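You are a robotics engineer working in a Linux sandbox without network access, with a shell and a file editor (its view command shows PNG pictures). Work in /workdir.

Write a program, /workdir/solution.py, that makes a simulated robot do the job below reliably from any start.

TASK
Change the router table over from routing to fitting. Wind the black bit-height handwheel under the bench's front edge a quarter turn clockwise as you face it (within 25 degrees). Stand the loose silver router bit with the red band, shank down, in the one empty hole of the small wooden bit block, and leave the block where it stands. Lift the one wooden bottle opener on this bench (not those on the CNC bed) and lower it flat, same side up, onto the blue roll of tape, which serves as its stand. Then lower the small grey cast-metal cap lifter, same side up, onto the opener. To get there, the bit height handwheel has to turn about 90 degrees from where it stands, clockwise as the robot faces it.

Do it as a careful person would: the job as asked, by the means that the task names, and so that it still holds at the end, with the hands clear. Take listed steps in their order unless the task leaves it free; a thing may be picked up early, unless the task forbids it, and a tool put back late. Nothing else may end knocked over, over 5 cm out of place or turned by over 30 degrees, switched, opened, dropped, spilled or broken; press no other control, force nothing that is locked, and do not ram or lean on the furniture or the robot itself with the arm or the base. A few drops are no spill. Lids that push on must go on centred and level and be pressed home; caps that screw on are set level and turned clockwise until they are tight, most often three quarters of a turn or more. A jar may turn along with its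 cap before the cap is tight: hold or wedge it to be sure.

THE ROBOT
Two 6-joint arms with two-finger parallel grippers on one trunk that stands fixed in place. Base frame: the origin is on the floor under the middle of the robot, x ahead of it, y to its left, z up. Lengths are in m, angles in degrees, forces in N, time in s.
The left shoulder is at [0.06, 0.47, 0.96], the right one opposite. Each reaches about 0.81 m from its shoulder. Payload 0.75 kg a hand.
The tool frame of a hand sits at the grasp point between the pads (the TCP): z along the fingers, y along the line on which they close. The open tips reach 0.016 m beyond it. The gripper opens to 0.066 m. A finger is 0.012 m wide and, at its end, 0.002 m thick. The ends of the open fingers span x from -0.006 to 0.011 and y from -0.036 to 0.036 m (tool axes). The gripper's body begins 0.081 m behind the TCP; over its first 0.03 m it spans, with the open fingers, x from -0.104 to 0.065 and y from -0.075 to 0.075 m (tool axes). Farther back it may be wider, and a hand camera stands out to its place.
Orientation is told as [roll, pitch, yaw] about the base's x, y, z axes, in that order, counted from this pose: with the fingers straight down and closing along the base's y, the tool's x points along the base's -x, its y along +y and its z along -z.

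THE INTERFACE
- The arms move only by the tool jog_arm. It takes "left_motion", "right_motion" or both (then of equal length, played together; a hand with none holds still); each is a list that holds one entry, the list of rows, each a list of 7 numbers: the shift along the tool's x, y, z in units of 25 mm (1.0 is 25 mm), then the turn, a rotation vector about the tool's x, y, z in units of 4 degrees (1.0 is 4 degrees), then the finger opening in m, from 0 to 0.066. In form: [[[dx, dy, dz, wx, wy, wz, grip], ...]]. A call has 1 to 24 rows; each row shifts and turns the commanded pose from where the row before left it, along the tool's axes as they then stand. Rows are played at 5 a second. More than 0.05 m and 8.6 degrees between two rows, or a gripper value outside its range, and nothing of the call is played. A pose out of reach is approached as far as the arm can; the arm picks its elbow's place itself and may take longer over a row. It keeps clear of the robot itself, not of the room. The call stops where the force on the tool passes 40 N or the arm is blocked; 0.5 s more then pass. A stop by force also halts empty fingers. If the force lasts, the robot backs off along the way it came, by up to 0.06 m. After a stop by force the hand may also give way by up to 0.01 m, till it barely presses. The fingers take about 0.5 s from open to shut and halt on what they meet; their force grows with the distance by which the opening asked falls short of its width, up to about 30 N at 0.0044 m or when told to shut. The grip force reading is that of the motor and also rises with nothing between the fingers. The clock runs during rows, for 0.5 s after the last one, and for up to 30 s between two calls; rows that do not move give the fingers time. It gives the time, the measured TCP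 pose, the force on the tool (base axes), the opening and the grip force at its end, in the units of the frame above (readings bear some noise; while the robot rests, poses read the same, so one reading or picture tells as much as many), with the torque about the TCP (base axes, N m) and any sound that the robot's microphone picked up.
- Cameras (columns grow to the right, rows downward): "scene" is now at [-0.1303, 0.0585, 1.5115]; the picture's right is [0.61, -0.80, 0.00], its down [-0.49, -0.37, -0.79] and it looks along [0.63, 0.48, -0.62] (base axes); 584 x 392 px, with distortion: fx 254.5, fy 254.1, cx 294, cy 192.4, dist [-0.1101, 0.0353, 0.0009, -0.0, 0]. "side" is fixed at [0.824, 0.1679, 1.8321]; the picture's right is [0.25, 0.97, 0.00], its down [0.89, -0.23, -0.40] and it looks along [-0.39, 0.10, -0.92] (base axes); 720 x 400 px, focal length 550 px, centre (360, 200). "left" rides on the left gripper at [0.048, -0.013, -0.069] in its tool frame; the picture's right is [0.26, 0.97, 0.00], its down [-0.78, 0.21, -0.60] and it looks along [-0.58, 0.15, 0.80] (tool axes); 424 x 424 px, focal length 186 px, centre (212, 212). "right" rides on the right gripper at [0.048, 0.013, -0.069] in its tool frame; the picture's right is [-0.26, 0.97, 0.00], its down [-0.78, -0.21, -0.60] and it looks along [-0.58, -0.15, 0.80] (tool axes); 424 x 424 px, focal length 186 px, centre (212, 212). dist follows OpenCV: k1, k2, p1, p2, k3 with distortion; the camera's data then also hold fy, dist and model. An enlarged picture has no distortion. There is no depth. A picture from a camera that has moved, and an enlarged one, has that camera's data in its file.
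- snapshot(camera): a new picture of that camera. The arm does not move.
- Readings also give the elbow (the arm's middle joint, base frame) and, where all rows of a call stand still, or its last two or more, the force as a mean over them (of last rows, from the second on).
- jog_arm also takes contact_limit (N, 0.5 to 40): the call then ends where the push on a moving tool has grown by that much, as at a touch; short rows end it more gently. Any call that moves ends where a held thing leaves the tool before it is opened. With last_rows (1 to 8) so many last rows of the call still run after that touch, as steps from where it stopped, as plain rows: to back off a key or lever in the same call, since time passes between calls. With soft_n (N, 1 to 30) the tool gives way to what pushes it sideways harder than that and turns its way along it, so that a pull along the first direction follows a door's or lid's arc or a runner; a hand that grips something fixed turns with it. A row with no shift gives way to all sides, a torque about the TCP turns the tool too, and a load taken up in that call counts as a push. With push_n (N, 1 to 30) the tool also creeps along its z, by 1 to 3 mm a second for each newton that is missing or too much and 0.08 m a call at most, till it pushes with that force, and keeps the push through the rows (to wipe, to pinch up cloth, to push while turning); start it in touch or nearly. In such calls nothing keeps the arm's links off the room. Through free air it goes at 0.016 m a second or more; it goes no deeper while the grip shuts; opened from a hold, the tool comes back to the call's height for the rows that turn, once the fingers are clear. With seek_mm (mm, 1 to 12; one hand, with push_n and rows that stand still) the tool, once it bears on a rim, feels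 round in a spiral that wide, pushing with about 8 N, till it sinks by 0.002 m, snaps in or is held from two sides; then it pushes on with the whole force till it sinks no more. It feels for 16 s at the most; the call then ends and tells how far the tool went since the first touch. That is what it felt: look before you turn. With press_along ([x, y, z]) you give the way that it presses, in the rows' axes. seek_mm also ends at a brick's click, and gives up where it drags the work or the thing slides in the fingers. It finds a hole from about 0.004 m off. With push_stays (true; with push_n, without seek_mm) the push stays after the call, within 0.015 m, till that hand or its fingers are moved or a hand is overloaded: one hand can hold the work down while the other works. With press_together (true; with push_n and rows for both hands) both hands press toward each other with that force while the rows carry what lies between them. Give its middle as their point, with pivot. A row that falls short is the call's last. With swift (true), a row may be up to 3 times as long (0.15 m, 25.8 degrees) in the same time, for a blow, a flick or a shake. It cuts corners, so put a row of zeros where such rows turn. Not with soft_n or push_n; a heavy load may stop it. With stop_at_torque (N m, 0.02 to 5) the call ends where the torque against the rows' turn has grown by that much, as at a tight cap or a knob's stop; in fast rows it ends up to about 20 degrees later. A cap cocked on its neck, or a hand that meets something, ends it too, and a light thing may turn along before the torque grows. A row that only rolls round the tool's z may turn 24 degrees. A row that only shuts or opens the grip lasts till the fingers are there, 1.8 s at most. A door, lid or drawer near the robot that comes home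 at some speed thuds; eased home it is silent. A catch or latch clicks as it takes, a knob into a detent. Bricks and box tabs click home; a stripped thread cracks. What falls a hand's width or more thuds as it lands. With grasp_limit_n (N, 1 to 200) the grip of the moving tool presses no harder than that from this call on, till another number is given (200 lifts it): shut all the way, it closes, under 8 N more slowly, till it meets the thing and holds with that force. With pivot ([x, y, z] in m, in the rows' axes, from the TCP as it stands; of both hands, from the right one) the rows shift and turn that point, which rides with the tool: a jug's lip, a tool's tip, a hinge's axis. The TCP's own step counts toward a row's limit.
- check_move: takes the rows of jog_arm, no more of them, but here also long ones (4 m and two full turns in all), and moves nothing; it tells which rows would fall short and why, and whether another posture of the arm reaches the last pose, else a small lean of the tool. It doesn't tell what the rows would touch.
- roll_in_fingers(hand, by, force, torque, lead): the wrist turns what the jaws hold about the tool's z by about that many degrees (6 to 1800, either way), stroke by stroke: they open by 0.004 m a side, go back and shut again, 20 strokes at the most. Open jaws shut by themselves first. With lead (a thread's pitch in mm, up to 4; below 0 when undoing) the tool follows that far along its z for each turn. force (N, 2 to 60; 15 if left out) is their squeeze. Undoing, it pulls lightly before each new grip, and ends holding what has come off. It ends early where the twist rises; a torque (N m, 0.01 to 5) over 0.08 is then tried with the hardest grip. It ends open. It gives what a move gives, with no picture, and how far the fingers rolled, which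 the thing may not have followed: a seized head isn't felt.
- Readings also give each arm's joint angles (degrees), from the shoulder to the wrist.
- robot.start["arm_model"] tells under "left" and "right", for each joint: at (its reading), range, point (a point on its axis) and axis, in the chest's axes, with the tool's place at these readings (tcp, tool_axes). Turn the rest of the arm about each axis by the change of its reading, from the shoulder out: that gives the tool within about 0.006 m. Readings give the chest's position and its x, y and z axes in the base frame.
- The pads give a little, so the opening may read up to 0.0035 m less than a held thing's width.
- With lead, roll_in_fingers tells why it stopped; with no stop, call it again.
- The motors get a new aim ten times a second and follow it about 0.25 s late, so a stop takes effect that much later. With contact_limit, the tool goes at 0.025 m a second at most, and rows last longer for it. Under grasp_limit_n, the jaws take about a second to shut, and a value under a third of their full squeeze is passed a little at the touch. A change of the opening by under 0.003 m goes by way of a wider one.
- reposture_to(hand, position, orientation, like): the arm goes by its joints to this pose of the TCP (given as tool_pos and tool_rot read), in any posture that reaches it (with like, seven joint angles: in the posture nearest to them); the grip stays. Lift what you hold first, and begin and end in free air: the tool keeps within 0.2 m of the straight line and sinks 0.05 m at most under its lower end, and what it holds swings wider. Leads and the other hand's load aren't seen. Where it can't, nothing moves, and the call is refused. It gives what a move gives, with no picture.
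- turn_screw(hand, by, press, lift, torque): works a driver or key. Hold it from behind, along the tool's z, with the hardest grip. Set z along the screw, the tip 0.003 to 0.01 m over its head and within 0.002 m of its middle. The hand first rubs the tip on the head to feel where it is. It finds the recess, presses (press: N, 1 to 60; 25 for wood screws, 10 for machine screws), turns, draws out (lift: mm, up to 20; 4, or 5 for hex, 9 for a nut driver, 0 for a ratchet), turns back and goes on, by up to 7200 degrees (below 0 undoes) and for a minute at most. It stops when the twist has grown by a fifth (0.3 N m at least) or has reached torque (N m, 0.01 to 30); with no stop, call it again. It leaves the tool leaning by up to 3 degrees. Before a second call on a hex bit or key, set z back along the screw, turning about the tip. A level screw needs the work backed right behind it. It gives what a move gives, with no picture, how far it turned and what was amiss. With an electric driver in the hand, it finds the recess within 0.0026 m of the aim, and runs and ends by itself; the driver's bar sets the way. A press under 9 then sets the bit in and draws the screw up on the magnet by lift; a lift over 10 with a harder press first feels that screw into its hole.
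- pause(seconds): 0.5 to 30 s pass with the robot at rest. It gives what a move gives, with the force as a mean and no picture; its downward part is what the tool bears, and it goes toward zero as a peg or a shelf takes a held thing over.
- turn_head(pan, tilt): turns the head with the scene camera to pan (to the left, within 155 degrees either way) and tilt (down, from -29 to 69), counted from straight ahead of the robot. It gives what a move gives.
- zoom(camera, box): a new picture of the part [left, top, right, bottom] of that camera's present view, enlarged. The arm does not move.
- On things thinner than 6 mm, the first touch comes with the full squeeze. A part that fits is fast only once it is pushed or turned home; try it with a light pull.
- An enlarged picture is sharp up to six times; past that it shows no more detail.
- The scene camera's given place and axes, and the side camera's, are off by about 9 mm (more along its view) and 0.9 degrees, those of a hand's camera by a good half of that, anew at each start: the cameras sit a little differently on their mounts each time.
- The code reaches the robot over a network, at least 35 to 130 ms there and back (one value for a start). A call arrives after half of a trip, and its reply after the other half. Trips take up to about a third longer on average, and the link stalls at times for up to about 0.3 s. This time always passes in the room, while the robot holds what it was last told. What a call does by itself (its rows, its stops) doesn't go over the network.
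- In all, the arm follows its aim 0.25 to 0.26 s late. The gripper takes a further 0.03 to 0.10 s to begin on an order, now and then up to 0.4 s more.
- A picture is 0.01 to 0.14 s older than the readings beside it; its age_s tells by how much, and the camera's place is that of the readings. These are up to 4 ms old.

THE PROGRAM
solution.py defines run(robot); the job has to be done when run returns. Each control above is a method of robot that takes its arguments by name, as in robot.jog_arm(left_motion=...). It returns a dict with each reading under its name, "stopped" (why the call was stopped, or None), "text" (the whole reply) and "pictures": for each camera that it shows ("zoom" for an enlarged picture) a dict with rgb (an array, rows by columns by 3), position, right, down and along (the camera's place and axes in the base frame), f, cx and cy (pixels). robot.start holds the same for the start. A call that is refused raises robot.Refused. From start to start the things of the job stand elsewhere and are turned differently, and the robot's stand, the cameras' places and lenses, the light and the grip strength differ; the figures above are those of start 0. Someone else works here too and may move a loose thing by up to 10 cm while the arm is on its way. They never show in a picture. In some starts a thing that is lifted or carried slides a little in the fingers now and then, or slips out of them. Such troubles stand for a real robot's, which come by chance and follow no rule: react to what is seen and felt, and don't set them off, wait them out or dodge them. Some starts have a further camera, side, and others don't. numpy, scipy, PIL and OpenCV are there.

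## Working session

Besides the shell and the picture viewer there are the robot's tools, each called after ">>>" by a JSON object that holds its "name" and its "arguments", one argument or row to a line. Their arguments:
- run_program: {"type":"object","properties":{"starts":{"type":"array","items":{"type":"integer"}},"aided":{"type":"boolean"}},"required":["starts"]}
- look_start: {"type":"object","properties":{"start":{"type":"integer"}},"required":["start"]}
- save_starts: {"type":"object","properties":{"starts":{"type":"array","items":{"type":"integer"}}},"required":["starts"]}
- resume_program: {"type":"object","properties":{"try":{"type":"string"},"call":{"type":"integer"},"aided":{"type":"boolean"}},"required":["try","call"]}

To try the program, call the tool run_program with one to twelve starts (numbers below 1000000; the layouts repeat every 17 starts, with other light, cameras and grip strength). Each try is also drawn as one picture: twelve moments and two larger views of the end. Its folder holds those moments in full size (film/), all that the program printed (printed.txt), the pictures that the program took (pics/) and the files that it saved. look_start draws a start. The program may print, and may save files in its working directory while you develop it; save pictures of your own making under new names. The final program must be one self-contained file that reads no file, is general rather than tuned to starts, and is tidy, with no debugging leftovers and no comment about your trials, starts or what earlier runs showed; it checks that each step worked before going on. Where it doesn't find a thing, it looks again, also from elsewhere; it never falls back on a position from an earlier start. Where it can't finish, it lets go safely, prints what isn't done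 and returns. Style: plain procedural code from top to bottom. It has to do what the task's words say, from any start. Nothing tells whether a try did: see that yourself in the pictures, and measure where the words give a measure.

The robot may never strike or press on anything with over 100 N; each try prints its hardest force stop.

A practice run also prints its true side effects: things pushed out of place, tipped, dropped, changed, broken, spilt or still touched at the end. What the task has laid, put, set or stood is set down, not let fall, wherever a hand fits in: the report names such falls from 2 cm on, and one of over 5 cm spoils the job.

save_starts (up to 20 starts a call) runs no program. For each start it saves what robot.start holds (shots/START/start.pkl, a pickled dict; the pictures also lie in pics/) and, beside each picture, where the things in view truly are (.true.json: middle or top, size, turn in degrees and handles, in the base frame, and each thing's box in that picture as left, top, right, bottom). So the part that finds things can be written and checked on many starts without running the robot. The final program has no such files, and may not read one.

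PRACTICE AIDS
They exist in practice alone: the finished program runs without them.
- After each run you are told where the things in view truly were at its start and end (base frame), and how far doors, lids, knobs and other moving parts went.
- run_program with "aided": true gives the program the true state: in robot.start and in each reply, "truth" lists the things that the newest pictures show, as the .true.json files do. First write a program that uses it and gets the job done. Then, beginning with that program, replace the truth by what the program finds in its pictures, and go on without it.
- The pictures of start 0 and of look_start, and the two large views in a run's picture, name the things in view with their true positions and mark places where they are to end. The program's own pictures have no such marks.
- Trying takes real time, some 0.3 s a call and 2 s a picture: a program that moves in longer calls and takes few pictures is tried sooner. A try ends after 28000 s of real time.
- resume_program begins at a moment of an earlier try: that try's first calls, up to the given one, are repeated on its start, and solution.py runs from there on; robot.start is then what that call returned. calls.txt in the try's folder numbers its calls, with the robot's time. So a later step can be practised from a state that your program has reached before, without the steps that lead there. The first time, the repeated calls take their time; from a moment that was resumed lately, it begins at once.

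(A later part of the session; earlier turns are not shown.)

```bash
cd /workdir; cat src/e_things.py src/f_find.py
```

```text
# ---------------------------------------------------------------- the things

def rectangle(x_low, x_high, y_low, y_high):
    return np.array([(x_low, y_low), (x_high, y_low), (x_high, y_high), (x_low, y_high)])


def circle(x, y, radius, count=24):
    angles = np.linspace(0, 2 * np.pi, count, endpoint=False)
    return np.c_[x + radius * np.cos(angles), y + radius * np.sin(angles)]


def level(outline, height):
    return np.c_[outline, np.full(len(outline), height)]


# A thing's frame has its origin on the ground under its middle. Outlines run counterclockwise.
SHANK_RADIUS, CHAMFER, BAND_RADIUS, BAND_LOW, BAND_HIGH = 0.0032, 0.0007, 0.0033, 0.034, 0.039
BIT_AXIS = rigid((-0.032, 0, 0.0032)) @ turn(Y, 88)  # from the shank's tip toward the head
BLOCK_HEIGHT, HOLE_DEPTH, HOLE_RADIUS = 0.03, 0.022, 0.004
HOLE = np.array([0.036, 0, BLOCK_HEIGHT])
TAPE_HEIGHT, OPENER_HEIGHT = 0.025, 0.019
OPENER_SIDE = np.array([(-1397, 87), (-1382, 229), (-1325, 325), (-1223, 339), (-1159, 312), (-1023, 227), (-905, 231),
                        (-521, 271), (-362, 382), (54, 559), (418, 676), (770, 722), (1109, 681), (1284, 580),
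                        (1372, 379), (1400, 102)]) / 1e4
OPENER_OUTLINE = np.vstack([OPENER_SIDE * [1, -1], OPENER_SIDE[::-1]])
LIFTER_PLATE = np.array([(0, 335), (-300, 158), (-342, -148), (-245, -330), (245, -330), (342, -148), (300, 158)]) / 1e4
LIFTER_HOOD = rectangle(-0.0202, 0.0202, 0.0008, 0.0185)
# Each thing as upright prisms: outline, foot and top.
SOLIDS = {"tape": [(circle(0, 0, 0.056, 48), 0, TAPE_HEIGHT)],
          "opener": [(OPENER_OUTLINE, 0, OPENER_HEIGHT)],
          "block": [(rectangle(-0.055, 0.055, -0.022, 0.022), 0, BLOCK_HEIGHT),
                    (rectangle(-0.04, 0.016, -0.006, 0.006), BLOCK_HEIGHT, 0.074)],
          "lifter": [(LIFTER_PLATE, 0, 0.0035), (LIFTER_HOOD, 0.0035, 0.022)],
          "bit": [(rectangle(-0.032, 0.032, -0.005, 0.005), 0, 0.01)]}
# The bench and what stands on it for good, as outline and top: the fence, the sander, the tins and blocks.
FIXTURES = [(rectangle(FRONT_EDGE, 0.5, -1, 1), -0.007), (rectangle(0.07, 0.5, -1, 1), 0.12),
            (rectangle(-0.09, 0.5, -1, -0.43), 0.15), (rectangle(-0.16, 0.5, 0.74, 1), 0.06)]
PLATFORM = level(rectangle(-0.4, 0.18, -0.6, 0.6), BENCH_HEIGHT + 0.003)


def prism_points(outline, foot, top, spacing=0.012):
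    ring = edges_along(level([*outline, outline[0]], 0), EITHER, spacing)[:, :2]
    return np.vstack([level(np.vstack([outline, ring]), height)
                      for height in np.linspace(foot, top, 2 + int((top - foot) / 0.03))])


def body_of(name):
    return np.vstack([prism_points(*solid) for solid in SOLIDS[name]])


# ---------------------------------------------------------------- finding the things

BAND = carried(BIT_AXIS, Z * (BAND_LOW + BAND_HIGH) / 2)
# Lightness, red over green and green over blue, as logarithms against the white top: mean and scatter.
COLOURS = {"tape": ((-1.4, -0.6, -1.05), (1.2, 0.35, 0.4)), "opener": ((-0.1, 0.2, 0.25), (0.55, 0.12, 0.13)),
           "block": ((-0.25, 0.24, 0.32), (0.6, 0.12, 0.13)), "lifter": ((-2.3, 0.09, 0.08), (1.1, 0.2, 0.2))}
# Where that colour shows, and the height at which the thing's outline is first picked out.
PATCHES = {"tape": (np.vstack([circle(0, 0, 0.054), circle(0, 0, 0.044)[::-1]]), TAPE_HEIGHT),
           "opener": (OPENER_OUTLINE * [0.93, 0.8], 0.01), "lifter": (LIFTER_PLATE * 0.85, 0.002),
           "block": (rectangle(-0.05, 0.05, -0.018, 0.018), BLOCK_HEIGHT)}


def colour_features(light, white):
    logs = np.log(light / white + 0.01)
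    return np.stack([logs.mean(-1), logs[..., 0] - logs[..., 1], logs[..., 1] - logs[..., 2]], -1).astype(np.float32)


def likeness(name, light, white):
    """How much each pixel looks like the thing, from 0 to 1. Pale wood may be burnt out by the sun."""
    mean, scatter = COLOURS[name]
    alike = np.exp(-0.5 * (((colour_features(light, white) - mean) / scatter) ** 2).sum(-1))
    return np.maximum(alike, 0.4 * (light[..., 0] > 0.95) * (name in ("opener", "block"))).astype(np.float32)


def redness(light, white):
    return np.clip(colour_features(light, white) @ np.float32([0, 2.5, -2.5]) - 0.5, 0, 1)


def ring_edges(outline, height, kind, spacing):
    return edges_along(level([*outline, outline[0]], height), kind, spacing)


def prism_edges(outline, foot, top, eye, spacing, rounding=0):
    """The edges of an upright prism as they show from the eye."""
    ring = ring_edges(outline, top, EITHER, spacing)
    outward, sight = np.cross(ring[:, 3:6] - ring[:, :3], Z) / 1e-4, eye - ring[:, :3]
    slant = np.arctan2((sight * outward).sum(1), sight[:, 2])[:, None]
    drop = rounding * (1 - abs(np.sin(slant)))
    shift = np.where(slant > 0, foot - top + drop, -drop) * Z - rounding * (1 - np.cos(slant)) * outward
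    outer = ring + np.c_[shift, shift, np.zeros(len(ring))]
    return outer if rounding else np.vstack([outer, ring[slant[:, 0] > 0]])


def rod_edges(radius, low, high, eye, spacing):
    """The two sides of a rod along z as they show from the eye."""
    side = radius * np.cross(Z, eye) / norm(eye[:2])
    return np.vstack([edges_along([way * side + low * Z, way * side + high * Z], EITHER, spacing) for way in (1, -1)])


def rim_edges(radius, height, toward, spacing):
    """The third of a circle about z that faces a given way."""
    corners = turn(Z, bearing(toward) + np.linspace(-60, 60, 7)) @ (radius, 0, height, 1)
    return edges_along(corners[:, :3], EITHER, spacing)


def edges_of(name, eye, spacing):
    """The edges of a thing, in its own frame, as they show from the eye."""
    if name == "bit":
        eye = carried(inv(BIT_AXIS), eye)
        rims = (SHANK_RADIUS, CHAMFER), (BAND_RADIUS, BAND_LOW), (BAND_RADIUS, BAND_HIGH)
        return edges_moved(BIT_AXIS, np.vstack([rod_edges(SHANK_RADIUS, CHAMFER, BAND_LOW, eye, spacing),
                                                rod_edges(BAND_RADIUS, BAND_LOW, BAND_HIGH, eye, spacing),
                                                *[rim_edges(*rim, eye, spacing / 3) for rim in rims]]))
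    parts = [prism_edges(*SOLIDS[name][0], eye, spacing, {"opener": 0.0058, "lifter": 0.0005}.get(name, 0))]
    if name == "tape":
        parts.append(ring_edges(circle(0, 0, 0.041, 48), TAPE_HEIGHT, EITHER, spacing))
    if name == "opener":
        parts.append(ring_edges(circle(-0.1177, 0, 0.0071), OPENER_HEIGHT, EITHER, spacing))
    if name == "block":
        parts.append(ring_edges(circle(*HOLE[:2], HOLE_RADIUS), BLOCK_HEIGHT, DARKER, spacing))
    if name == "lifter":
        hood, foot, top = SOLIDS[name][1]
        plate = np.vstack(parts + [ring_edges(circle(x, -0.021, 0.0025, 8), foot, EITHER, spacing) for x in (-0.02, 0.02)])
        rays = plate[:, :3] + np.linspace(0, top - foot, 6)[:, None, None] * (eye - plate[:, :3]) / eye[2]
        hidden = ((rays[..., :2] > hood[0]) & (rays[..., :2] < hood[2])).all(2).any(0)
        parts = [plate[~hidden], ring_edges(hood, top, EITHER, spacing)]
    return np.vstack(parts)


def streakiness(view, axis):
    """How well the picture along this axis shows streaks that run the length of a shiny shank and end at its tip."""
    eye, along = carried(inv(axis), view["pose"][:3, 3]), np.arange(-0.006, BAND_LOW - 0.0015, 0.001)
    strip = np.linspace(-1, 1, 17)[:, None] * SHANK_RADIUS * np.cross(Z, eye) / norm(eye[:2]) + along[:, None, None] * Z
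    pixels = project(view, carried(axis, strip))
    shown = maximum_filter1d(1 - sample(view["shown"], pixels).min(1), 5) < 0.01
    shank, beyond = shown & (along > 0.0015), shown & (along < -0.0015)
    if shank.sum() < 10:
        return 0
    logs = np.log(sample(view["light"], pixels).mean(2) + 0.02)
    slopes = gaussian_filter1d(gaussian_filter1d(logs, 1, axis=1, order=1), 0.7, axis=0)
    usual = slopes[shank].mean(0)
    alike = 2 * (slopes * usual).mean(1) / ((slopes ** 2 + usual ** 2).mean(1) + 4e-4)
    return np.sort(alike[shank])[:shank.sum() // 3].mean() - 0.5 * max(0, min(alike[beyond], default=0))


def refine_bit(view, guess, degrees):
    """The lying bit's pose near the guess, from its red band and the streaks on its shank, and a score up to 1."""
    cell, band = 0.0004, carried(guess, BAND)
    low = band[:2] - 0.014
    light, covered = from_above(view, low, 2 * band[:2] - low, band[2], cell)
    red = redness(cv2.GaussianBlur(light, (0, 0), 0.7), view["white"]) * covered
    count, _, stats, middles = cv2.connectedComponentsWithStats(np.uint8(red > 0.5))
    largest = 1 + np.argmax(stats[1:, cv2.CC_STAT_AREA]) if count > 1 else 0
    if not 1.5e-5 < stats[largest, cv2.CC_STAT_AREA] * cell ** 2 < 1e-4:
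        return 0, guess
    spot = np.r_[low + cell * middles[largest, ::-1], band[2]]
    sight = view["pose"][:3, 3] - spot

    def pose_at(yaw):
        along, across, up = carried(turn(Z, -yaw), sight)
        bulge = np.pi / 4 * SHANK_RADIUS * along / np.hypot(across, up)
        return rigid(spot) @ turn(Z, yaw) @ rigid(bulge * X - BAND)
    yaws = bearing(guess[:2, 0]) + np.arange(-3 * degrees, 3 * degrees, 0.5)
    scores = [streakiness(view, pose_at(yaw) @ BIT_AXIS) for yaw in yaws]
    log("  refine bit", max(scores), stats[largest, cv2.CC_STAT_AREA] * cell ** 2 * 1e6, (pose_at(yaws[np.argmax(scores)]) - guess)[:2, 3] * 1e3, yaws[np.argmax(scores)], max([0] + [s for s, y in zip(scores, yaws) if abs(wrapped(y - yaws[np.argmax(scores)])) > 20]))  #D
    return max(scores), pose_at(yaws[np.argmax(scores)])


def colour_share(view, name, pose):
    """How well the thing's colour shows where it should, from 0 to 1."""
    if name == "bit":
        points, test = BAND + level(circle(0, 0, 0.0005), 0), redness
    else:
        points, test = ring_edges(*PATCHES[name], EITHER, 0.002)[:, :3], functools.partial(likeness, name)
    pixels = project(view, carried(pose, points[:, None]))
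    shown = sample(view["shown"], pixels)
    return min(1, (test(sample(view["light"], pixels), view["white"]) * shown).sum() / (shown.sum() + 0.1) / 0.3)


def match(view, name, guess, spread):
    """A score up to 1 for how well the thing's edges and colour are seen near the guess, and its pose there."""
    eye = carried(inv(guess), view["pose"][:3, 3])
    pixel = norm(eye) / view["f"]
    edges = edges_of(name, eye, 5 * pixel)

    def model(change):
        return [(view, view["pose"], edges_moved(nudged(guess, change), edges))]
    start = search(model, np.zeros(6), spread, int(np.clip(4 * abs(spread[:3]).max() / pixel, 8, 80)))
    change, quality, _ = fit(model, np.zeros(6), spread, start, (4, 3, 2, 2))
    pose = nudged(guess, change)
    log("  match", name, round(quality, 2), round(float(colour_share(view, name, pose)), 2), change[:3] * 1e3, np.degrees(change[3:]))  #D
    return quality * colour_share(view, name, pose), pose


def refine(view, name, guess, degrees):
    """The score and pose of a thing that lies flat within some millimetres and degrees of the guess."""
    if name == "bit":
        return refine_bit(view, guess, degrees)
    return match(view, name, guess, np.diag([0.003, 0.003, 0, 0, 0, np.radians(degrees)])[:, [0, 1, 5]])


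def hole_darkness(view, block):
    """How much darker the place of the empty hole is than the wood round it, from 0 to 1."""
    inside, around = (np.median(sample(view["light"], project(view, carried(block, ring))[:, None]))
                      for ring in HOLE + np.array([level(circle(0, 0, radius), 0) for radius in (0.002, 0.009)]))
    return np.clip(np.log((around + 0.01) / (inside + 0.01)) / 2, 0, 1)


def mosaic(views, low, high, height, cell):
    light, covered = from_above(views[0], low, high, height, cell)
    for view in views[1:]:
        more, also = from_above(view, low, high, height, cell)
        light[also], covered = more[also], covered | also
    return cv2.GaussianBlur(light, (0, 0), 0.7), covered


def red_spots(views, low, high):
    """Poses of the bit that put its band on the small red spots in the views, best first."""
    cell = 0.001
    light, covered = mosaic(views, low, high, BAND[2], cell)
    red = redness(light, views[0]["white"]) * covered
    scores, poses = cv2.blur(red, (5, 5)) - 3 * cv2.blur(red, (25, 25)), []
    while scores.max() > 0.15 and len(poses) < 3:
        row, column = np.unravel_index(scores.argmax(), scores.shape)
        poses.append(rigid((*(low + cell * np.array([row, column]) - BAND[:2]), 0)))
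        log("  candidate bit", scores.max(), poses[-1][:2, 3])  #D
        cv2.circle(scores, (int(column), int(row)), 20, 0, -1)
    return poses


def candidates(views, name, low, high):
    """Poses at which the thing's outline and colour are most alike to the views, best first."""
    if name == "bit":
        return red_spots(views, low, high)
    cell, outline, (patch, height) = 0.0025, SOLIDS[name][0][0], PATCHES[name]
    light, covered = mosaic(views, low, high, height, cell)
    features = colour_features(light + 0.03, views[0]["white"]) * np.float32([1, 2.5, 2.5])
    slopes = cv2.Sobel(features, -1, 0, 1) + 1j * cv2.Sobel(features, -1, 1, 0)
    ridges = (slopes ** 2).sum(2) / ((abs(slopes) ** 2).sum(2) + 0.8) * cv2.erode(np.float32(covered), np.ones((7, 7)))
    ridges = cv2.GaussianBlur(np.dstack([ridges.real, ridges.imag]).astype(np.float32), (0, 0), 0.7)
    alike = likeness(name, light, views[0]["white"]) * covered
    radius = int(norm(outline, axis=1).max() / cell) + 2
    ridges, alike = (cv2.copyMakeBorder(image, *[radius] * 4, cv2.BORDER_CONSTANT) for image in (ridges, alike))
    found = []
    for yaw in np.linspace(0, 360, {"tape": 1, "lifter": 30}.get(name, 72), endpoint=False):
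        edges = edges_moved(turn(Z, yaw), ring_edges(outline, 0, EITHER, cell))
        normals = -((edges[:, 3:5] - edges[:, :2]) @ [1e4, 1e4j]) ** 2 / len(edges)
        pattern = np.zeros((2 * radius + 1, 2 * radius + 1, 2), np.float32)
        np.add.at(pattern, tuple(np.rint(edges[:, :2] / cell + radius).astype(int).T), np.c_[normals.real, normals.imag])
        corners = np.rint(carried(turn(Z, yaw), level(patch, 0))[:, 1::-1] / cell + radius).astype(np.int32)
        area = cv2.fillPoly(np.zeros(pattern.shape[:2], np.float32), [corners], 1)
        scores = (cv2.matchTemplate(ridges, pattern, cv2.TM_CCORR)
                  * np.minimum(cv2.matchTemplate(alike, area / area.sum(), cv2.TM_CCORR) / 0.5, 1))
        place = low + cell * np.array(np.unravel_index(scores.argmax(), scores.shape))
        found.append((scores.max(), rigid((*place, 0)) @ turn(Z, yaw)))
    found.sort(key=lambda each: -each[0])
    poses = []
    for score, pose in found:
        if score > max(0.1, 0.7 * found[0][0]) and all(distance(pose, other) > 0.1 for other in poses):
            poses.append(pose)
            log("  candidate", name, round(float(score), 3), pose[:2, 3], round(bearing(pose[:2, 0])))  #D
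    return poses[:7]


SPAN = {"bit": 0.1, "block": 0.15, "lifter": 0.11, "opener": 0.32, "tape": 0.15}
SURE = {"bit": 0.7, "block": 0.55, "lifter": 0.55, "opener": 0.55, "tape": 0.55}


def confirm(job, view, name):
    """Looks closely at where the thing should be and notes its exact pose; tells whether it is there."""
    if name not in job["things"]:
        return False
    guess = job["things"][name]
    close = zoom(view, guess[:3, 3], SPAN[name])
    keep("confirm " + name, close, guess=guess)  #D
    score, pose = refine(close, name, guess, 3)
    if score > SURE[name]:
        job["things"][name] = pose
    return score > SURE[name]


def resting_poses(job, view, name, guess):
    """The guess, and before it the pose on top of the tape or the opener that would look the same from the camera."""
    support = "tape" if name == "opener" else "opener"
    if support in job["things"] and name not in ("tape", "block"):
        (outline, _, top), under = SOLIDS[support][0], job["things"][support]
        sight = view["pose"][:3, 3] - guess[:3, 3]
        on_top = rigid(sight * (under[2, 3] + top) / sight[2]) @ guess
        if cv2.pointPolygonTest(np.float32(outline), (inv(under) @ on_top)[:2, 3].tolist(), False) > 0:
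            return [on_top, guess]
    return [guess]


def seek(job, view, views, name):
    """Searches the views for the thing all over the bench; tells whether it was found."""
    best, close, place = SURE[name], None, None
    for guess in candidates(views, name, np.array([FRONT_EDGE - 0.06, -0.5]), (0.06, 0.8)):
        if close is None or norm(guess[:3, 3] - place) > 0.03:
            close, place = zoom(view, guess[:3, 3], SPAN[name]), guess[:3, 3]
            keep("seek " + name, close, guess=guess)  #D
        for resting in resting_poses(job, view, name, guess):
            score, pose = refine(close, name, resting, 60 if name == "bit" else 5)
            score *= hole_darkness(close, pose) if name == "block" else 1
            if score > best:
                best, job["things"][name] = score + 0.03, pose
    return best > SURE[name]


def outlooks(job):
    """Whole views with enlargements to search in: from the head, and then from the hands high over the bench."""
    for places in ([(-0.25, -0.05), (-0.25, 0.4)], [(-0.15, -0.35), (-0.15, 0.15), (-0.15, 0.6), (-0.3, 0.15)]):
        yield job["scene"], [zoom(job["scene"], (x, y, 0), 0.42) for x, y in places]
    for arm in job["arms"]:
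        for aside in (-0.1, 0.3):
            place = np.array([-0.3, shoulder_of(arm)[1] + SIDE[arm["hand"]] * aside, 0.25])
            if reach_over(job, arm, hover_pose(arm, place, 120 * SIDE[arm["hand"]])):
                view = look_from_hand(arm)
                yield view, [view]


def look_around(job, needed):
    """Brings the things' poses up to date, searching for those that have moved; tells whether the needed ones are seen."""
    missing = [name for name in SOLIDS if name in (*needed, *job["things"]) and not confirm(job, job["scene"], name)]
    if missing and any([park(arm) for arm in job["arms"]]):
        missing = [name for name in missing if not confirm(job, job["scene"], name)]
    for view, views in outlooks(job) if missing else ():
        for each in views: keep("wide", each)  #D
        missing = [name for name in missing if not seek(job, view, views, name)]
        if not set(missing) & set(needed):
            break
    log("things", {k: (*v[:3, 3].round(4).tolist(), round(bearing(v[:2, 0]))) for k, v in job["things"].items()}, "missing", missing)  #D
    return not set(missing) & set(needed)
```

```bash
cd /workdir; cat src/g_plan.py
```

```text
# ---------------------------------------------------------------- planning

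MAP_CORNER, MAP_CELL, MAP_SHAPE = np.array([-0.9, -1.0]), 0.003, (400, 667)
# The joint angles that a plan may use at all, and those within which the arm is at ease.
LEAST, MOST = np.array([-130, -100, 27, -170, 3, -171]), np.array([130, 69, 170, 170, 124, 171])
EASY_LOW, EASY_HIGH = np.array([-110, -94, 51, -140, 30, -153]), np.array([110, 62, 140, 140, 104, 153])
HAND_BODY = np.vstack([prism_points(rectangle(*outline), foot, top) for outline, foot, top in (
    ((-0.024, 0.024, -0.075, 0.075), -0.095, -0.064), ((0.044, 0.066, -0.027, 0.027), -0.095, -0.068),
    ((-0.104, -0.05, -0.023, 0.023), -0.125, -0.081), ((-0.03, 0.03, -0.03, 0.03), -0.23, -0.11))])
TAKING_GAP, LEAVING_GAP = 0.016, 0.008
NO_PLAN = dict(merit=-np.inf, final=False)


def merit_of(share):
    """1 for all of a wanted margin, falling ever faster with less of it; too little rules a choice out."""
    return np.where(share > 0.12, 1 + np.log(np.clip(share, 0.1, 1)), -np.inf)


@functools.lru_cache
def hand_points(opening):
    finger = np.vstack([finger_corners(min(opening, OPEN), depth) for depth in np.arange(0, 0.075, 0.008)])
    return np.vstack([finger, finger * [1, -1, 1], HAND_BODY])


def obstacles(job, without=()):
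    """For each obstacle, its top and a map of the distance to its footprint."""
    solids = [level(*fixture) for fixture in FIXTURES] + [carried(job["base"], PLATFORM)]
    for name, pose in job["things"].items():
        if name not in without:
            solids += [carried(pose, level(outline, top)) for outline, _, top in SOLIDS[name]]
    maps = []
    for corners in solids:
        cells = np.rint((corners[:, :2] - MAP_CORNER) / MAP_CELL).astype(np.int32)
        free = cv2.fillPoly(np.ones(MAP_SHAPE, np.uint8), [cells[:, ::-1].copy()], 0)
        maps.append(cv2.distanceTransform(free, cv2.DIST_L2, 5) * MAP_CELL)
    return np.array([corners[:, 2].max() for corners in solids]), np.array(maps)


def gaps(ground, points):
    """How far each point is beside and above each obstacle."""
    tops, maps = ground
    cells = np.clip(np.rint((points[:, :2] - MAP_CORNER) / MAP_CELL), 0, np.subtract(MAP_SHAPE, 1)).astype(int)
    return maps[:, cells[:, 0], cells[:, 1]], points[:, 2] - tops[:, None]


def hand_room(ground, pose, opening):
    """The merit of the hand's clearance; more of it is wanted farther from the fingertips."""
    points = hand_points(opening)
    beside, above = gaps(ground, carried(pose, points))
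    clearance = np.hypot(beside, np.maximum(above, 0)).min(0) - 0.001
    return float(merit_of((clearance / (0.004 + 0.13 * norm(points - FINGERTIP, axis=1))).min()))


def body_room(ground, name, poses, wanted):
    """For each pose of the thing, the merit of its distance from the other things."""
    body = body_of(name)
    return merit_of(np.array([gaps(ground, carried(pose, body))[0][1:].min() for pose in poses]) / wanted)


def comfort(arm, poses):
    """The merit of the joints' distance from their ends and from straight, in the poses and above them."""
    joints, above = joints_for(arm, np.asarray(poses)), joints_for(arm, raised(np.asarray(poses), 0.1))
    both = np.array([joints, joints + wrapped(above - joints) * [0, 0, 0, 1, 1, 1]])
    return merit_of(np.minimum((both - LEAST) / (EASY_LOW - LEAST), (MOST - both) / (MOST - EASY_HIGH)).min((0, -1)))


def best_of(ease, costs, room_for):
    """The merit and index of the best choice. Room is dear to work out, so only promising choices are asked."""
    best, costs = (-np.inf, None), np.broadcast_to(costs, ease.shape)
    for flat in np.argsort(costs - ease, axis=None):
        index = np.unravel_index(flat, ease.shape)
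        if ease[index] - costs[index] <= best[0]:
            break
        merit = min(ease[index], room_for(*index)) - costs[index]
        if merit > best[0]:
            best = (merit, index)
    return best


def grasp_at(point, yaw, lean, roll, width, floor):
    """The tool's pose with the point between its pads, and its lowest fingertip at the height floor."""
    pose = rigid(point) @ turn(Z, yaw) @ turn(X, roll) @ turn(Y, lean) @ FINGERS_DOWN @ rigid(-FINGERTIP)
    tips = np.vstack([finger_corners(width, 0) * [1, side, 1] for side in (1, -1)])
    return pose @ rigid(Z * (floor - carried(pose, tips)[:, 2].min()) / pose[2, 2])


def grasps_of(point, width, floor, yaws, leans, rolls, cost=0):
    """Ways to grip a thing at a point: the tool's pose in the thing's frame, the width there, and a cost."""
    return [dict(pose=grasp_at(point, yaw, lean, roll, width, floor), width=width,
                 tag=(yaw, lean, roll),  #D
                 cost=cost + abs(lean - np.median(leans)) / 300 + abs(roll) / 60)
            for yaw, lean, roll in itertools.product(yaws, leans, rolls)]


BIT_HEAD, OPENER_WAIST = (0.023, 0, 0.005), (-0.096, 0, 0.009)
OPENER_BALANCE, OPENER_PIVOT = 0.022 * X, 0.07 * X
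LEANS = range(-45, 46, 5)
# Grips for shifting a thing on the bench, and grips for bringing it to where the job wants it.
SHIFTING = {"bit": grasps_of(BIT_HEAD, 0.0095, 0, (0, 180), LEANS, range(-20, 21, 5)),
            "opener": grasps_of(OPENER_WAIST, 0.051, 0.002, (0, 180), range(-35, 36, 5), (-8, 0, 8)),
            "lifter": grasps_of((0, 0.0095, 0.012), 0.041, 0.005, (90, 270), LEANS, range(-12, 13, 4))
            + grasps_of((0, 0.0095, 0.018), 0.019, 0.01, (0, 180), LEANS, range(-12, 13, 4), cost=0.15)}
PLACING = {"bit": grasps_of(BIT_HEAD, 0.0095, 0, [0], range(24, 39, 2), [0]),
           # Only leaning fingers that bear on both its neck and its flared end keep the opener from swinging down.
           "opener": grasps_of(OPENER_WAIST, 0.051, 0.001, [0], range(-36, -21, 2), (-4, 0, 4))
           + grasps_of(OPENER_WAIST, 0.051, 0.001, [180], range(22, 37, 2), (-4, 0, 4), cost=0.1),
           "lifter": SHIFTING["lifter"]}


def best_transfer(job, name, grasps, goals, goal_costs):
    """The best plan for taking the thing to one of the goals."""
    ground, holds = obstacles(job, [name]), np.array([grasp["pose"] for grasp in grasps])
    starts, ends = job["things"][name] @ holds, goals @ holds[:, None]
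    ease = np.array([np.minimum(comfort(arm, starts)[:, None], comfort(arm, ends)) for arm in job["arms"]])
    costs = np.array([grasp["cost"] for grasp in grasps])[:, None] + goal_costs
    costs = np.array([costs + 0.08 * (not arm["calibrated"]) for arm in job["arms"]])
    rooms = np.array([hand_room(ground, start, grasp["width"] + TAKING_GAP) for start, grasp in zip(starts, grasps)])
    merit, index = best_of(np.minimum(ease, rooms[:, None]), costs,
                           lambda _, i, k: hand_room(ground, ends[i, k], grasps[i]["width"] + LEAVING_GAP))
    if index is None:
        return NO_PLAN
    return dict(merit=merit, name=name, arm=job["arms"][index[0]], grasp=grasps[index[1]], goal=goals[index[2]],
                why=np.round([ease[index], rooms[index[1]], hand_room(ground, ends[index[1:]], grasps[index[1]]["width"] + LEAVING_GAP)], 2),  #D
                final=False)


def turned_on(thing, own_point, place, turns):
    """The thing's poses, turned by each of these angles, with its own point at the place."""
    return rigid(place) @ turn(Z, bearing(thing[:2, 0]) + turns) @ rigid(-own_point)


def spare_places(job, name):
    """Poses on free parts of the top that the thing can be shifted to, and their merits. The opener only swivels."""
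    here, ground = job["things"][name], obstacles(job, [name])
    if name == "opener":
        turns = np.arange(10, 160, 10)
        sweeps = [turned_on(here, OPENER_PIVOT, carried(here, OPENER_PIVOT), way * turns) for way in (1, -1)]
        merits = [np.minimum.accumulate(body_room(ground, name, sweep, 0.02)) - turns / 400 for sweep in sweeps]
        places = np.vstack(sweeps)
        return places, np.minimum(np.hstack(merits), merit_of(((places @ [*OPENER_BALANCE, 1])[:, 0] - FRONT_EDGE) / 0.03 - 0.6))
    places = np.vstack([rigid((x, y, 0)) @ turn(Z, range(0, 360, 15))
                        for x in np.arange(-0.365, -0.18, 0.026) for y in np.arange(-0.38, 0.6, 0.03)])
    costs = np.array([0.3 * distance(here, place) for place in places]) + abs(places[:, 0, 3] + 0.24)
    return places, body_room(ground, name, places, 0.04) - costs


def onward_merits(job, name, places, goals, goal_costs):
    """For each of the places, the merit of taking the thing from there to a goal."""
    ground, ways = obstacles(job, [name]), []
    for arm in job["arms"]:
        choices = []
        for grasp in PLACING[name]:
            ends = goals @ grasp["pose"]
            merit, _ = best_of(comfort(arm, ends), goal_costs,
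                               lambda k: hand_room(ground, ends[k], grasp["width"] + LEAVING_GAP))
            choices.append((1 - merit + grasp["cost"], arm, grasp))
        ways += sorted(choices, key=lambda choice: choice[0])[:5]
    costs, arms, grasps = zip(*ways)
    ease = np.array([comfort(arm, places @ grasp["pose"]) for arm, grasp in zip(arms, grasps)]).T
    return np.array([best_of(ease[k], costs, lambda i: hand_room(
        ground, place @ grasps[i]["pose"], grasps[i]["width"] + TAKING_GAP))[0] for k, place in enumerate(places)])


def plan_transfer(job, later, name, goals, goal_costs):
    """A plan for bringing the thing to a goal on the bench as it will be later, or for shifting it now to ease that."""
    plan = best_transfer(later, name, PLACING[name], goals, goal_costs)
    if plan["merit"] < 0.1:
        places, merits = spare_places(job, name)
        free = np.isfinite(merits)
        merits[free] += onward_merits(later, name, places[free], goals, goal_costs)
        best = np.argsort(-merits)[:800]
        detour = best_transfer(job, name, SHIFTING[name], places[best], 2 - merits[best])
        if detour["merit"] > plan["merit"] + 0.15:
            return detour
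    return plan if plan is NO_PLAN else dict(plan, final=True)
```

```bash
cd /workdir; cat src/h_steps.py; cat dev/debug.py
```

```text
# ---------------------------------------------------------------- taking and setting down

PADS_GIVE = 0.001


def reach_over(job, arm, pose):
    """Clears the other arm away and brings this one, calibrated, high over the pose."""
    for other in job["arms"]:
        if other is not arm:
            park(other)
    if not calibrate(arm):
        return False
    arm["grip"] = OPEN
    arrived = travel(arm, pose)
    if arrived and not arm["in_step"]:
        get_in_step(arm)
    return arrived


def still_holds(arm):
    return arm["width"] > 0.003


def measure_load(arm, view):
    """Notes how the held thing has slid and turned in the fingers; tells whether it is seen there."""
    name, tool = arm["holds"], tool_pose(arm)
    axes, lever = tool[:3, :3], tool[:3, :3] @ (arm["load"][:3, 3] - FINGERTIP)
    ways = np.block([[axes, np.cross(axes.T, lever).T], [np.zeros((3, 3)), axes]])
    score, pose = match(view, name, tool @ arm["load"], ways * [0.003, 0.001, 0.003, 0.03, 0.07, 0.03])
    keep("load " + name, view, guess=tool @ arm["load"], pose=pose, tool=tool, score=score)  #D
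    if score > SURE[name]:
        arm["load"] = inv(tool) @ pose
    return score > SURE[name]


def look_at_load(arm):
    view = look_from_hand(arm)
    return measure_load(arm, zoom(view, (tool_pose(arm) @ arm["load"])[:3, 3], 1.3 * SPAN[arm["holds"]]))


def release(arm):
    """Opens the fingers just clear of what they hold and draws them up from it."""
    arm["holds"] = None
    set_grip(arm, min(OPEN, arm["width"] + PADS_GIVE + LEAVING_GAP))
    move(arm, raised(tool_pose(arm), 0.026), 0.008, within=0.008)


def grip(job, arm, name, grasp):
    """Shuts the fingers on the thing as planned, if it is still there; tells whether they have it."""
    things = job["things"]
    planned = things[name] @ grasp["pose"]
    if not reach_over(job, arm, planned):
        return False
    move(arm, overhead(arm, planned @ rigid(-0.025 * Z), planned[2, 3] + 0.045), within=0.02)
    if not confirm(job, look_from_hand(arm), name):
        return False
    pose = things[name] @ grasp["pose"]
    arm["grip"] = min(OPEN, grasp["width"] + TAKING_GAP)
    if not move(arm, raised(pose, SOLIDS[name][-1][2] + 0.004), within=0.0025):
        return False
    move(arm, pose, 0.008, within=0.0015, attempts=3)
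    set_grip(arm, 0)
    log("gripped", name, arm["width"], arm["reading"][arm["hand"] + "_grasp_force"])  #D
    if abs(arm["width"] + PADS_GIVE - grasp["width"]) > 0.001 + 0.09 * grasp["width"]:
        release(arm)
        return False
    arm.update(holds=name, load=inv(tool_pose(arm)) @ things[name])
    return True


def lift(arm):
    """Lifts the gripped thing a little and tells whether it sits firmly; if not, it is let down again."""
    gripped, long = tool_pose(arm), arm["holds"] == "opener"
    move(arm, raised(gripped, 0.026 if long else 0.015), 0.008, within=0.008)
    look_at_load(arm)
    log("lifted", arm["holds"], arm["width"], np.degrees(np.arccos((tool_pose(arm) @ arm["load"])[2, 2])))  #D
    if still_holds(arm) and not (long and (tool_pose(arm) @ arm["load"])[2, 0] < -0.065):
        return True
    if still_holds(arm):
        move(arm, gripped, 0.006, attempts=1)
    release(arm)
    return False


def swivel(job, arm, goal):
    """Turns the gripped opener where it lies, about its wide end."""
    pivot = rigid(OPENER_PIVOT)
    poses = line(job["things"]["opener"] @ pivot, goal @ pivot, 0.005) @ inv(arm["load"] @ pivot)
    follow(arm, raised(poses, 0.003), 0.008)
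    job["things"]["opener"] = goal
    release(arm)


def carry(job, arm, goal):
    """Takes the held thing to just over its goal, as low as the things on the way allow."""
    ground, end = obstacles(job, [arm["holds"]]), goal @ inv(arm["load"])
    points = np.vstack([hand_points(arm["width"]), carried(arm["load"], body_of(arm["holds"]))])
    for step in (0.02, 0.012, 0.006):
        poses = [true_pose(arm, joints, arm["errors"]) for joints in np.linspace(arm["joints"], joints_for(arm, end))]
        heights = []
        for pose in poses:
            beside, above = gaps(ground, carried(pose, points))
            heights.append(pose[2, 3] + 0.018 - min(above[beside < 0.025].min(initial=1), above[0].min()))
        way = np.cumsum([0] + [distance(a, b) for a, b in zip(poses, poses[1:])])
        heights = (np.array(heights) - 0.6 * abs(way - way[:, None])).max(1)
        reach = max(EASY_REACH, *[norm(shoulder_to_wrist(arm, pose)) for pose in (poses[0], end)])
        poses = [at_height(arm, pose, height, reach) for pose, height in zip(poses, heights)]
        if follow(arm, line(tool_pose(arm), poses[0], 0.005) + poses, step) or not still_holds(arm):
            return still_holds(arm)
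    return False


def set_down(job, arm, goal):
    """Lowers the held thing onto its goal and lets go when it rests there."""
    look_at_load(arm)
    end = goal @ inv(arm["load"])
    move(arm, raised(end, 0.007), 0.008, within=0.003)
    if still_holds(arm):
        move(arm, raised(end, -0.003), 0.004, within=0.007, attempts=2)
    job["things"][arm["holds"]] = goal
    release(arm)


def put_back(job, arm):
    """Lays what the hand holds back where it was taken from."""
    if arm["holds"] and still_holds(arm):
        place = job["things"][arm["holds"]]
        carry(job, arm, place)
        set_down(job, arm, place)
    arm["holds"] = None


def fetch(job, needed, plan_for):
    """Takes a thing in hand, after any shifting that its plan asks for first. Gives the arm and the goal."""
    for _ in range(8):
        if not look_around(job, needed):
            continue
        plan = plan_for(job)
        if plan is NO_PLAN:
            break
        arm, goal = plan["arm"], plan["goal"]
        log("PLAN", plan["name"], plan["final"], plan["merit"], arm["hand"], plan["grasp"]["tag"], goal[:3, 3], round(bearing(goal[:2, 0])), plan["why"])  #D
        if not grip(job, arm, plan["name"], plan["grasp"]):
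            continue
        if plan["name"] == "opener" and not plan["final"]:
            swivel(job, arm, goal)
        elif lift(arm):
            if plan["final"]:
                return arm, goal
            if carry(job, arm, goal):
                set_down(job, arm, goal)
            put_back(job, arm)
    return None, None


def bring(job, arm, support, goal):
    """Carries the held thing over its goal, and follows its support if that has been moved. Gives the goal or None."""
    for _ in range(3):
        if comfort(arm, goal @ inv(arm["load"])) == -np.inf or not carry(job, arm, goal):
            break
        before = job["things"][support]
        view = screened(job["scene"], [carried(tool_pose(arm), points) for points in screens_of(arm) + [HAND_BODY]])
        if not confirm(job, view, support):
            seek(job, view, [zoom(view, before[:3, 3], 0.42)], support)
        shift = carried(job["things"][support] @ inv(before), goal[:3, 3]) - goal[:3, 3]
        log("support moved", shift * 1e3)  #D
        goal = rigid(shift) @ goal
        if norm(shift) < 0.01:
            return goal
    return None


# ---------------------------------------------------------------- the handwheel

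WHEEL_HUB = np.array([-0.441, -0.24, -0.085])
CRANK = 0.028


def on_wheel(angle, radius):
    """A point in the handle's plane, at an angle counted clockwise from the top."""
    return WHEEL_HUB + carried(turn(X, angle), radius * Z)


def handle_score(view, angle):
    """How clearly the outline of the wheel's handle shows at this angle, from 0 to 1."""
    handle = rigid(on_wheel(angle, CRANK)) @ turn(Y, -90)
    eye = carried(inv(handle), view["pose"][:3, 3])
    edges = np.vstack([rod_edges(0.0085, -0.016, 0.004, eye, 0.0015),
                       rim_edges(0.006, 0.0077, eye * np.sign(0.0077 - eye[2]), 0.0005)])
    _, offsets, strength = edge_strengths(view, view["pose"], edges_moved(handle, edges), 6)
    nearness = np.exp(-(offsets * norm(eye) / view["f"] / 0.0015) ** 2)
    return (np.minimum(np.nan_to_num(strength) / 0.08, 1) * nearness).max(1).mean()


def wheel_outlooks(job):
    for arm in job["arms"]:
        park(arm)
    yield job["scene"]
    arm = min(job["arms"], key=lambda arm: norm(shoulder_of(arm) - WHEEL_HUB))
    for aside in (0.08, -0.08):
        if reach_over(job, arm, hover_pose(arm, WHEEL_HUB + aside * Y)):
            yield look_from_hand(arm)


def handle_angle(job):
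    """Where the wheel's handle stands, seen from the head or else from a hand; None if neither shows it."""
    angles = np.arange(-90, 270, 2)
    for view in wheel_outlooks(job):
        close = zoom(view, WHEEL_HUB, 0.14)
        keep("wheel", close)  #D
        close["light"] = np.sqrt(close["light"])
        scores = [handle_score(close, angle) for angle in angles]
        log("wheel", angles[np.argmax(scores)], max(scores))  #D
        if max(scores) > 0.8:
            return angles[np.argmax(scores)]
    return None


def winding_path(attitude, start, end):
    """Tool poses that come down beside the handle and lead it round with the fingertips behind it."""
    tip, way = attitude @ rigid(0.004 * Z - FINGERTIP), np.sign(end - start)
    arc = [rigid(on_wheel(angle - 26 * way, np.interp(angle, (0, 90), (CRANK - 0.003, CRANK + 0.002)))) @ tip
           for angle in np.linspace(start, end, 10)]
    beside = rigid(carried(turn(X, start), 0.012 * way * Y)) @ arc[0]
    return [beside @ rigid(-0.04 * Z), beside, *arc]


def plan_winding(job, start, end):
    ground = obstacles(job)
    angles = np.array(list(itertools.product(range(-30, 1, 10), range(-40, 6, 5), range(0, 360, 15))))
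    paths = np.array([winding_path(turn(X, roll) @ turn(Y, lean) @ turn(Z, yaw) @ FINGERS_DOWN, start, end)
                      for roll, lean, yaw in angles])
    ease = np.array([comfort(arm, paths).min(1) for arm in job["arms"]])
    costs = abs(angles[:, 0] + 10) / 200 + abs(angles[:, 1]) / 300 + (angles[:, 2] % 90 > 0) / 10
    merit, index = best_of(ease, costs, lambda _, i: min(hand_room(ground, pose, 0.004) for pose in paths[i, 1::5]))
    log("plan wheel", merit, index and (index[0], angles[index[1]]))  #D
    return index and (job["arms"][index[0]], paths[index[1]])


def push_handle(job, arm, path):
    if not reach_over(job, arm, path[0]):
        return
    look_from_hand(arm)
    arm["grip"] = 0.004
    if move(arm, path[0]):
        if move(arm, path[1], 0.012):
            follow(arm, path[2:], 0.006)
        move(arm, tool_pose(arm) @ rigid(-0.04 * Z), 0.012, within=0.02)
    travel(arm, path[0])


def wind_wheel(job):
    start = angle = handle_angle(job)
    for _ in range(4):
        if angle is None or wrapped(angle - start) > 78:
            break
        plan = plan_winding(job, angle, start + 92)
        if plan is None:
            break
        push_handle(job, *plan)
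        angle = handle_angle(job)
    return angle is not None and abs(wrapped(angle - start - 90)) < 20


# ---------------------------------------------------------------- the bit

HOVER, PRESS, LET_GO_DEPTH = 0.004, 0.004, 0.015


def plan_bit(job):
    """The bit may stand turned any way, but the hand should not come from where the other bits hide the hole."""
    turns = np.arange(-180, 180, 5)
    goals = job["things"]["block"] @ rigid(HOLE - LET_GO_DEPTH * Z) @ turn(Z, turns) @ inv(BIT_AXIS)
    return plan_transfer(job, job, "bit", goals, np.interp(abs(turns), (25, 60), (2, 0)))


def band_depth(view, block):
    """How deep the bit stands in the hole, told by the height at which its red band shows over it."""
    mouth = carried(block, HOLE)
    toward = carried(turn(Z, bearing(view["pose"][:3, 3] - mouth)), X)
    depths = np.arange(-0.01, HOLE_DEPTH + 0.008, 0.0005)
    strip = (mouth + np.pi / 4 * BAND_RADIUS * toward + ((BAND_LOW + BAND_HIGH) / 2 - depths)[:, None, None] * Z
             + np.linspace(-0.005, 0.005, 20)[:, None] * np.cross(Z, toward))
    red = np.convolve(redness(sample(view["light"], project(view, strip)), view["white"]).mean(1), [0.1] * 10, "same")
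    log("  band", red.max(), depths[red.argmax()])  #D
    return depths[red.argmax()] if red.max() > 0.15 else -np.inf


def tip_over_hole(arm, block):
    return (inv(block) @ tool_pose(arm) @ arm["load"] @ BIT_AXIS)[:3, 3] - HOLE


def sight_block(arm, guess):
    """The block's pose as this hand sees it past the held bit, or None; and how deep the bit shows in it."""
    close = zoom(look_from_hand(arm), carried(guess, HOLE + 0.005 * Z), 0.11)
    bit = carried(tool_pose(arm) @ arm["load"] @ BIT_AXIS, prism_points(circle(0, 0, SHANK_RADIUS), 0, BAND_HIGH))
    score, block = match(screened(close, [bit]), "block", guess, np.diag([0.003, 0.003, 0.001, 0.005, 0.005, 0.03]))
    keep("sight", close, guess=guess, pose=block)  #D
    if score < SURE["block"] or not still_holds(arm):
        return None, 0
    if tip_over_hole(arm, block)[2] > -0.0003:
        measure_load(arm, close)
    return block, band_depth(close, block)


def insert(job, arm, goal):
    """Aims the shank at the hole and lowers it lightly, again and again until it sinks in; tells whether it did."""
    block, aim, height, before = job["things"]["block"], np.zeros(3), 2 * HOVER, np.inf
    at_mouth = raised(inv(block) @ goal, LET_GO_DEPTH)
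    for _ in range(60):
        pose = block @ rigid(aim + height * Z) @ at_mouth @ inv(arm["load"])
        move(arm, pose, 0.003, attempts=1)
        block, depth = sight_block(arm, block)
        if block is None:
            break
        tip = tip_over_hole(arm, block)
        log("TIP", height, tip * 1e3, np.degrees((inv(block) @ tool_pose(arm) @ arm["load"] @ BIT_AXIS)[:2, 2]), "aim", aim[:2] * 1e3, "depth", depth)  #D
        if min(depth, -tip[2]) > LET_GO_DEPTH - 0.004:
            return True
        if height > 0:
            if norm(tip - aim - height * Z) > 0.002:
                adjust_trim(arm, pose)
            height = -PRESS if norm(tip[:2]) < 0.003 and tip[2] < 0.007 else HOVER
        elif tip[2] < min(-0.0015, before - 0.001) and depth > -tip[2] - 0.005:
            height = max(tip[2] - 0.008, -LET_GO_DEPTH)
        else:
            aim, height = np.clip(aim - 0.5 * tip * [1, 1, 0], -0.002, 0.002), HOVER
        before = tip[2]
    return False


def bit_is_seated(job):
    close = zoom(job["scene"], carried(job["things"]["block"], HOLE), SPAN["bit"])
    keep("seated", close)  #D
    return band_depth(close, job["things"]["block"]) > HOLE_DEPTH - 0.004


def seat_bit(job):
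    for _ in range(4):
        arm, goal = fetch(job, ["bit", "block"], plan_bit)
        if arm is None:
            break
        goal = bring(job, arm, "block", goal)
        if goal is not None and insert(job, arm, goal):
            release(arm)
            del job["things"]["bit"]
        put_back(job, arm)
        park(arm)
        if look_around(job, ["block"]) and bit_is_seated(job):
            return True
    return False


# ---------------------------------------------------------------- the stack

TURNS = np.arange(-180, 180, 10)


def plan_lifter(job, later=None):
    things = (later or job)["things"]
    place = carried(things["opener"], OPENER_BALANCE / 2 + OPENER_HEIGHT * Z)
    return plan_transfer(job, later or job, "lifter", turned_on(things["lifter"], 0 * X, place, TURNS), abs(TURNS) / 400)


def plan_opener(job):
    """A plan for the opener, or first for laying the cap lifter aside if the opener would then be in its way."""
    things = job["things"]
    goals = turned_on(things["opener"], OPENER_BALANCE, things["tape"][:3, 3] + TAPE_HEIGHT * Z, TURNS)
    room = np.maximum(body_room(obstacles(job, ["opener", "tape"]), "opener", goals, 0.05), -5)
    plan = plan_transfer(job, job, "opener", goals, abs(TURNS) / 400 + 0.4 * (1 - room))
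    if plan["final"] and "lifter" in things:
        later = dict(job, things=dict(things, opener=plan["goal"]))
        early = plan_lifter(job, later)
        if not early["final"] and early["merit"] > plan_lifter(later)["merit"] + 0.3:
            return early
    return plan


def stack(job, name, support, plan_for):
    """Lays the thing on its support and looks whether it lies there."""
    for _ in range(4):
        arm, goal = fetch(job, [name, support], plan_for)
        if arm is None:
            break
        goal = bring(job, arm, support, goal)
        if goal is None:
            put_back(job, arm)
            continue
        keep("s hover " + name, zoom(job["scene"], goal[:3, 3], 0.3), things=dict(job["things"]), pose=tool_pose(arm) @ arm["load"])  #D
        set_down(job, arm, goal)
        if look_around(job, [name]) and norm(job["things"][name][:3, 3] - goal[:3, 3]) < 0.02:
            return True
    return False


def lay_opener(job):
    return stack(job, "opener", "tape", plan_opener)


def lay_lifter(job):
    return stack(job, "lifter", "opener", plan_lifter)


# ---------------------------------------------------------------- the job

STEPS = [("winding the handwheel a quarter turn", wind_wheel), ("standing the bit in the block", seat_bit),
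         ("laying the opener on the tape", lay_opener), ("laying the cap lifter on the opener", lay_lifter)]


def run(robot):
    robot = Spy(robot)  #D
    job = dict(robot=robot, arms=[new_arm(robot, hand) for hand in SIDE], things={})
    left_to_do = list(STEPS)
    for arm in job["arms"]:
        park(arm)
    if find_table(job):
        look_around(job, list(SOLIDS))
        while left_to_do and left_to_do[0][1](job):
            left_to_do.pop(0)
    for arm in job["arms"]:
        park(arm)
    print("Not done: " + "; ".join(words for words, _ in left_to_do) if left_to_do else "The job is done.")


import pickle  #D
np.set_printoptions(precision=4, suppress=True, linewidth=220)  #D
DBG = dict(n=0, robot=None, time=0, calls=0)  #D
def log(*a):  #D
    with open("log.txt", "a") as f: print("%4d %6.1f" % (DBG["calls"], DBG["time"]), *[round(float(x), 4) if isinstance(x, (float, np.floating)) else x for x in a], file=f)  #D
def record(*a):  #D
    with open("rec.pkl", "ab") as f: pickle.dump(a, f)  #D
def keep(tag, view, **k):  #D
    record("view", tag, {**view, "robot": None, "light": np.rint(255 * view["light"] ** (1 / 2.2)).astype(np.uint8), "shown": view["shown"] > 0.5}, {**k, "call": DBG["calls"], "truth": dict(TRUTH)})  #D
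TRUTH = {}  #D
class Spy:  #D
    def __init__(self, robot):  #D
        self.robot, self.start, self.Refused = robot, robot.start, robot.Refused  #D
        TRUTH.update({t["name"]: t for t in robot.start.get("truth") or []})  #D
    def __getattr__(self, name):  #D
        def call(**k):  #D
            DBG["calls"] += 1  #D
            r = getattr(self.robot, name)(**k); DBG["time"] = r.get("time_s", DBG["time"])  #D
            TRUTH.update({t["name"]: t for t in r.get("truth") or []})  #D
            for key in r:  #D
                if "sound" in key or "hear" in key: log("SOUND", key, r[key])  #D
            extra = [l for l in r.get("text", "").splitlines() if not l.startswith(("left", "right", "time_s", "chest", "head", "stops so"))]  #D
            if extra and name not in ("snapshot", "zoom"): log("TEXT", name, extra)  #D
            return r  #D
        return call  #D
```

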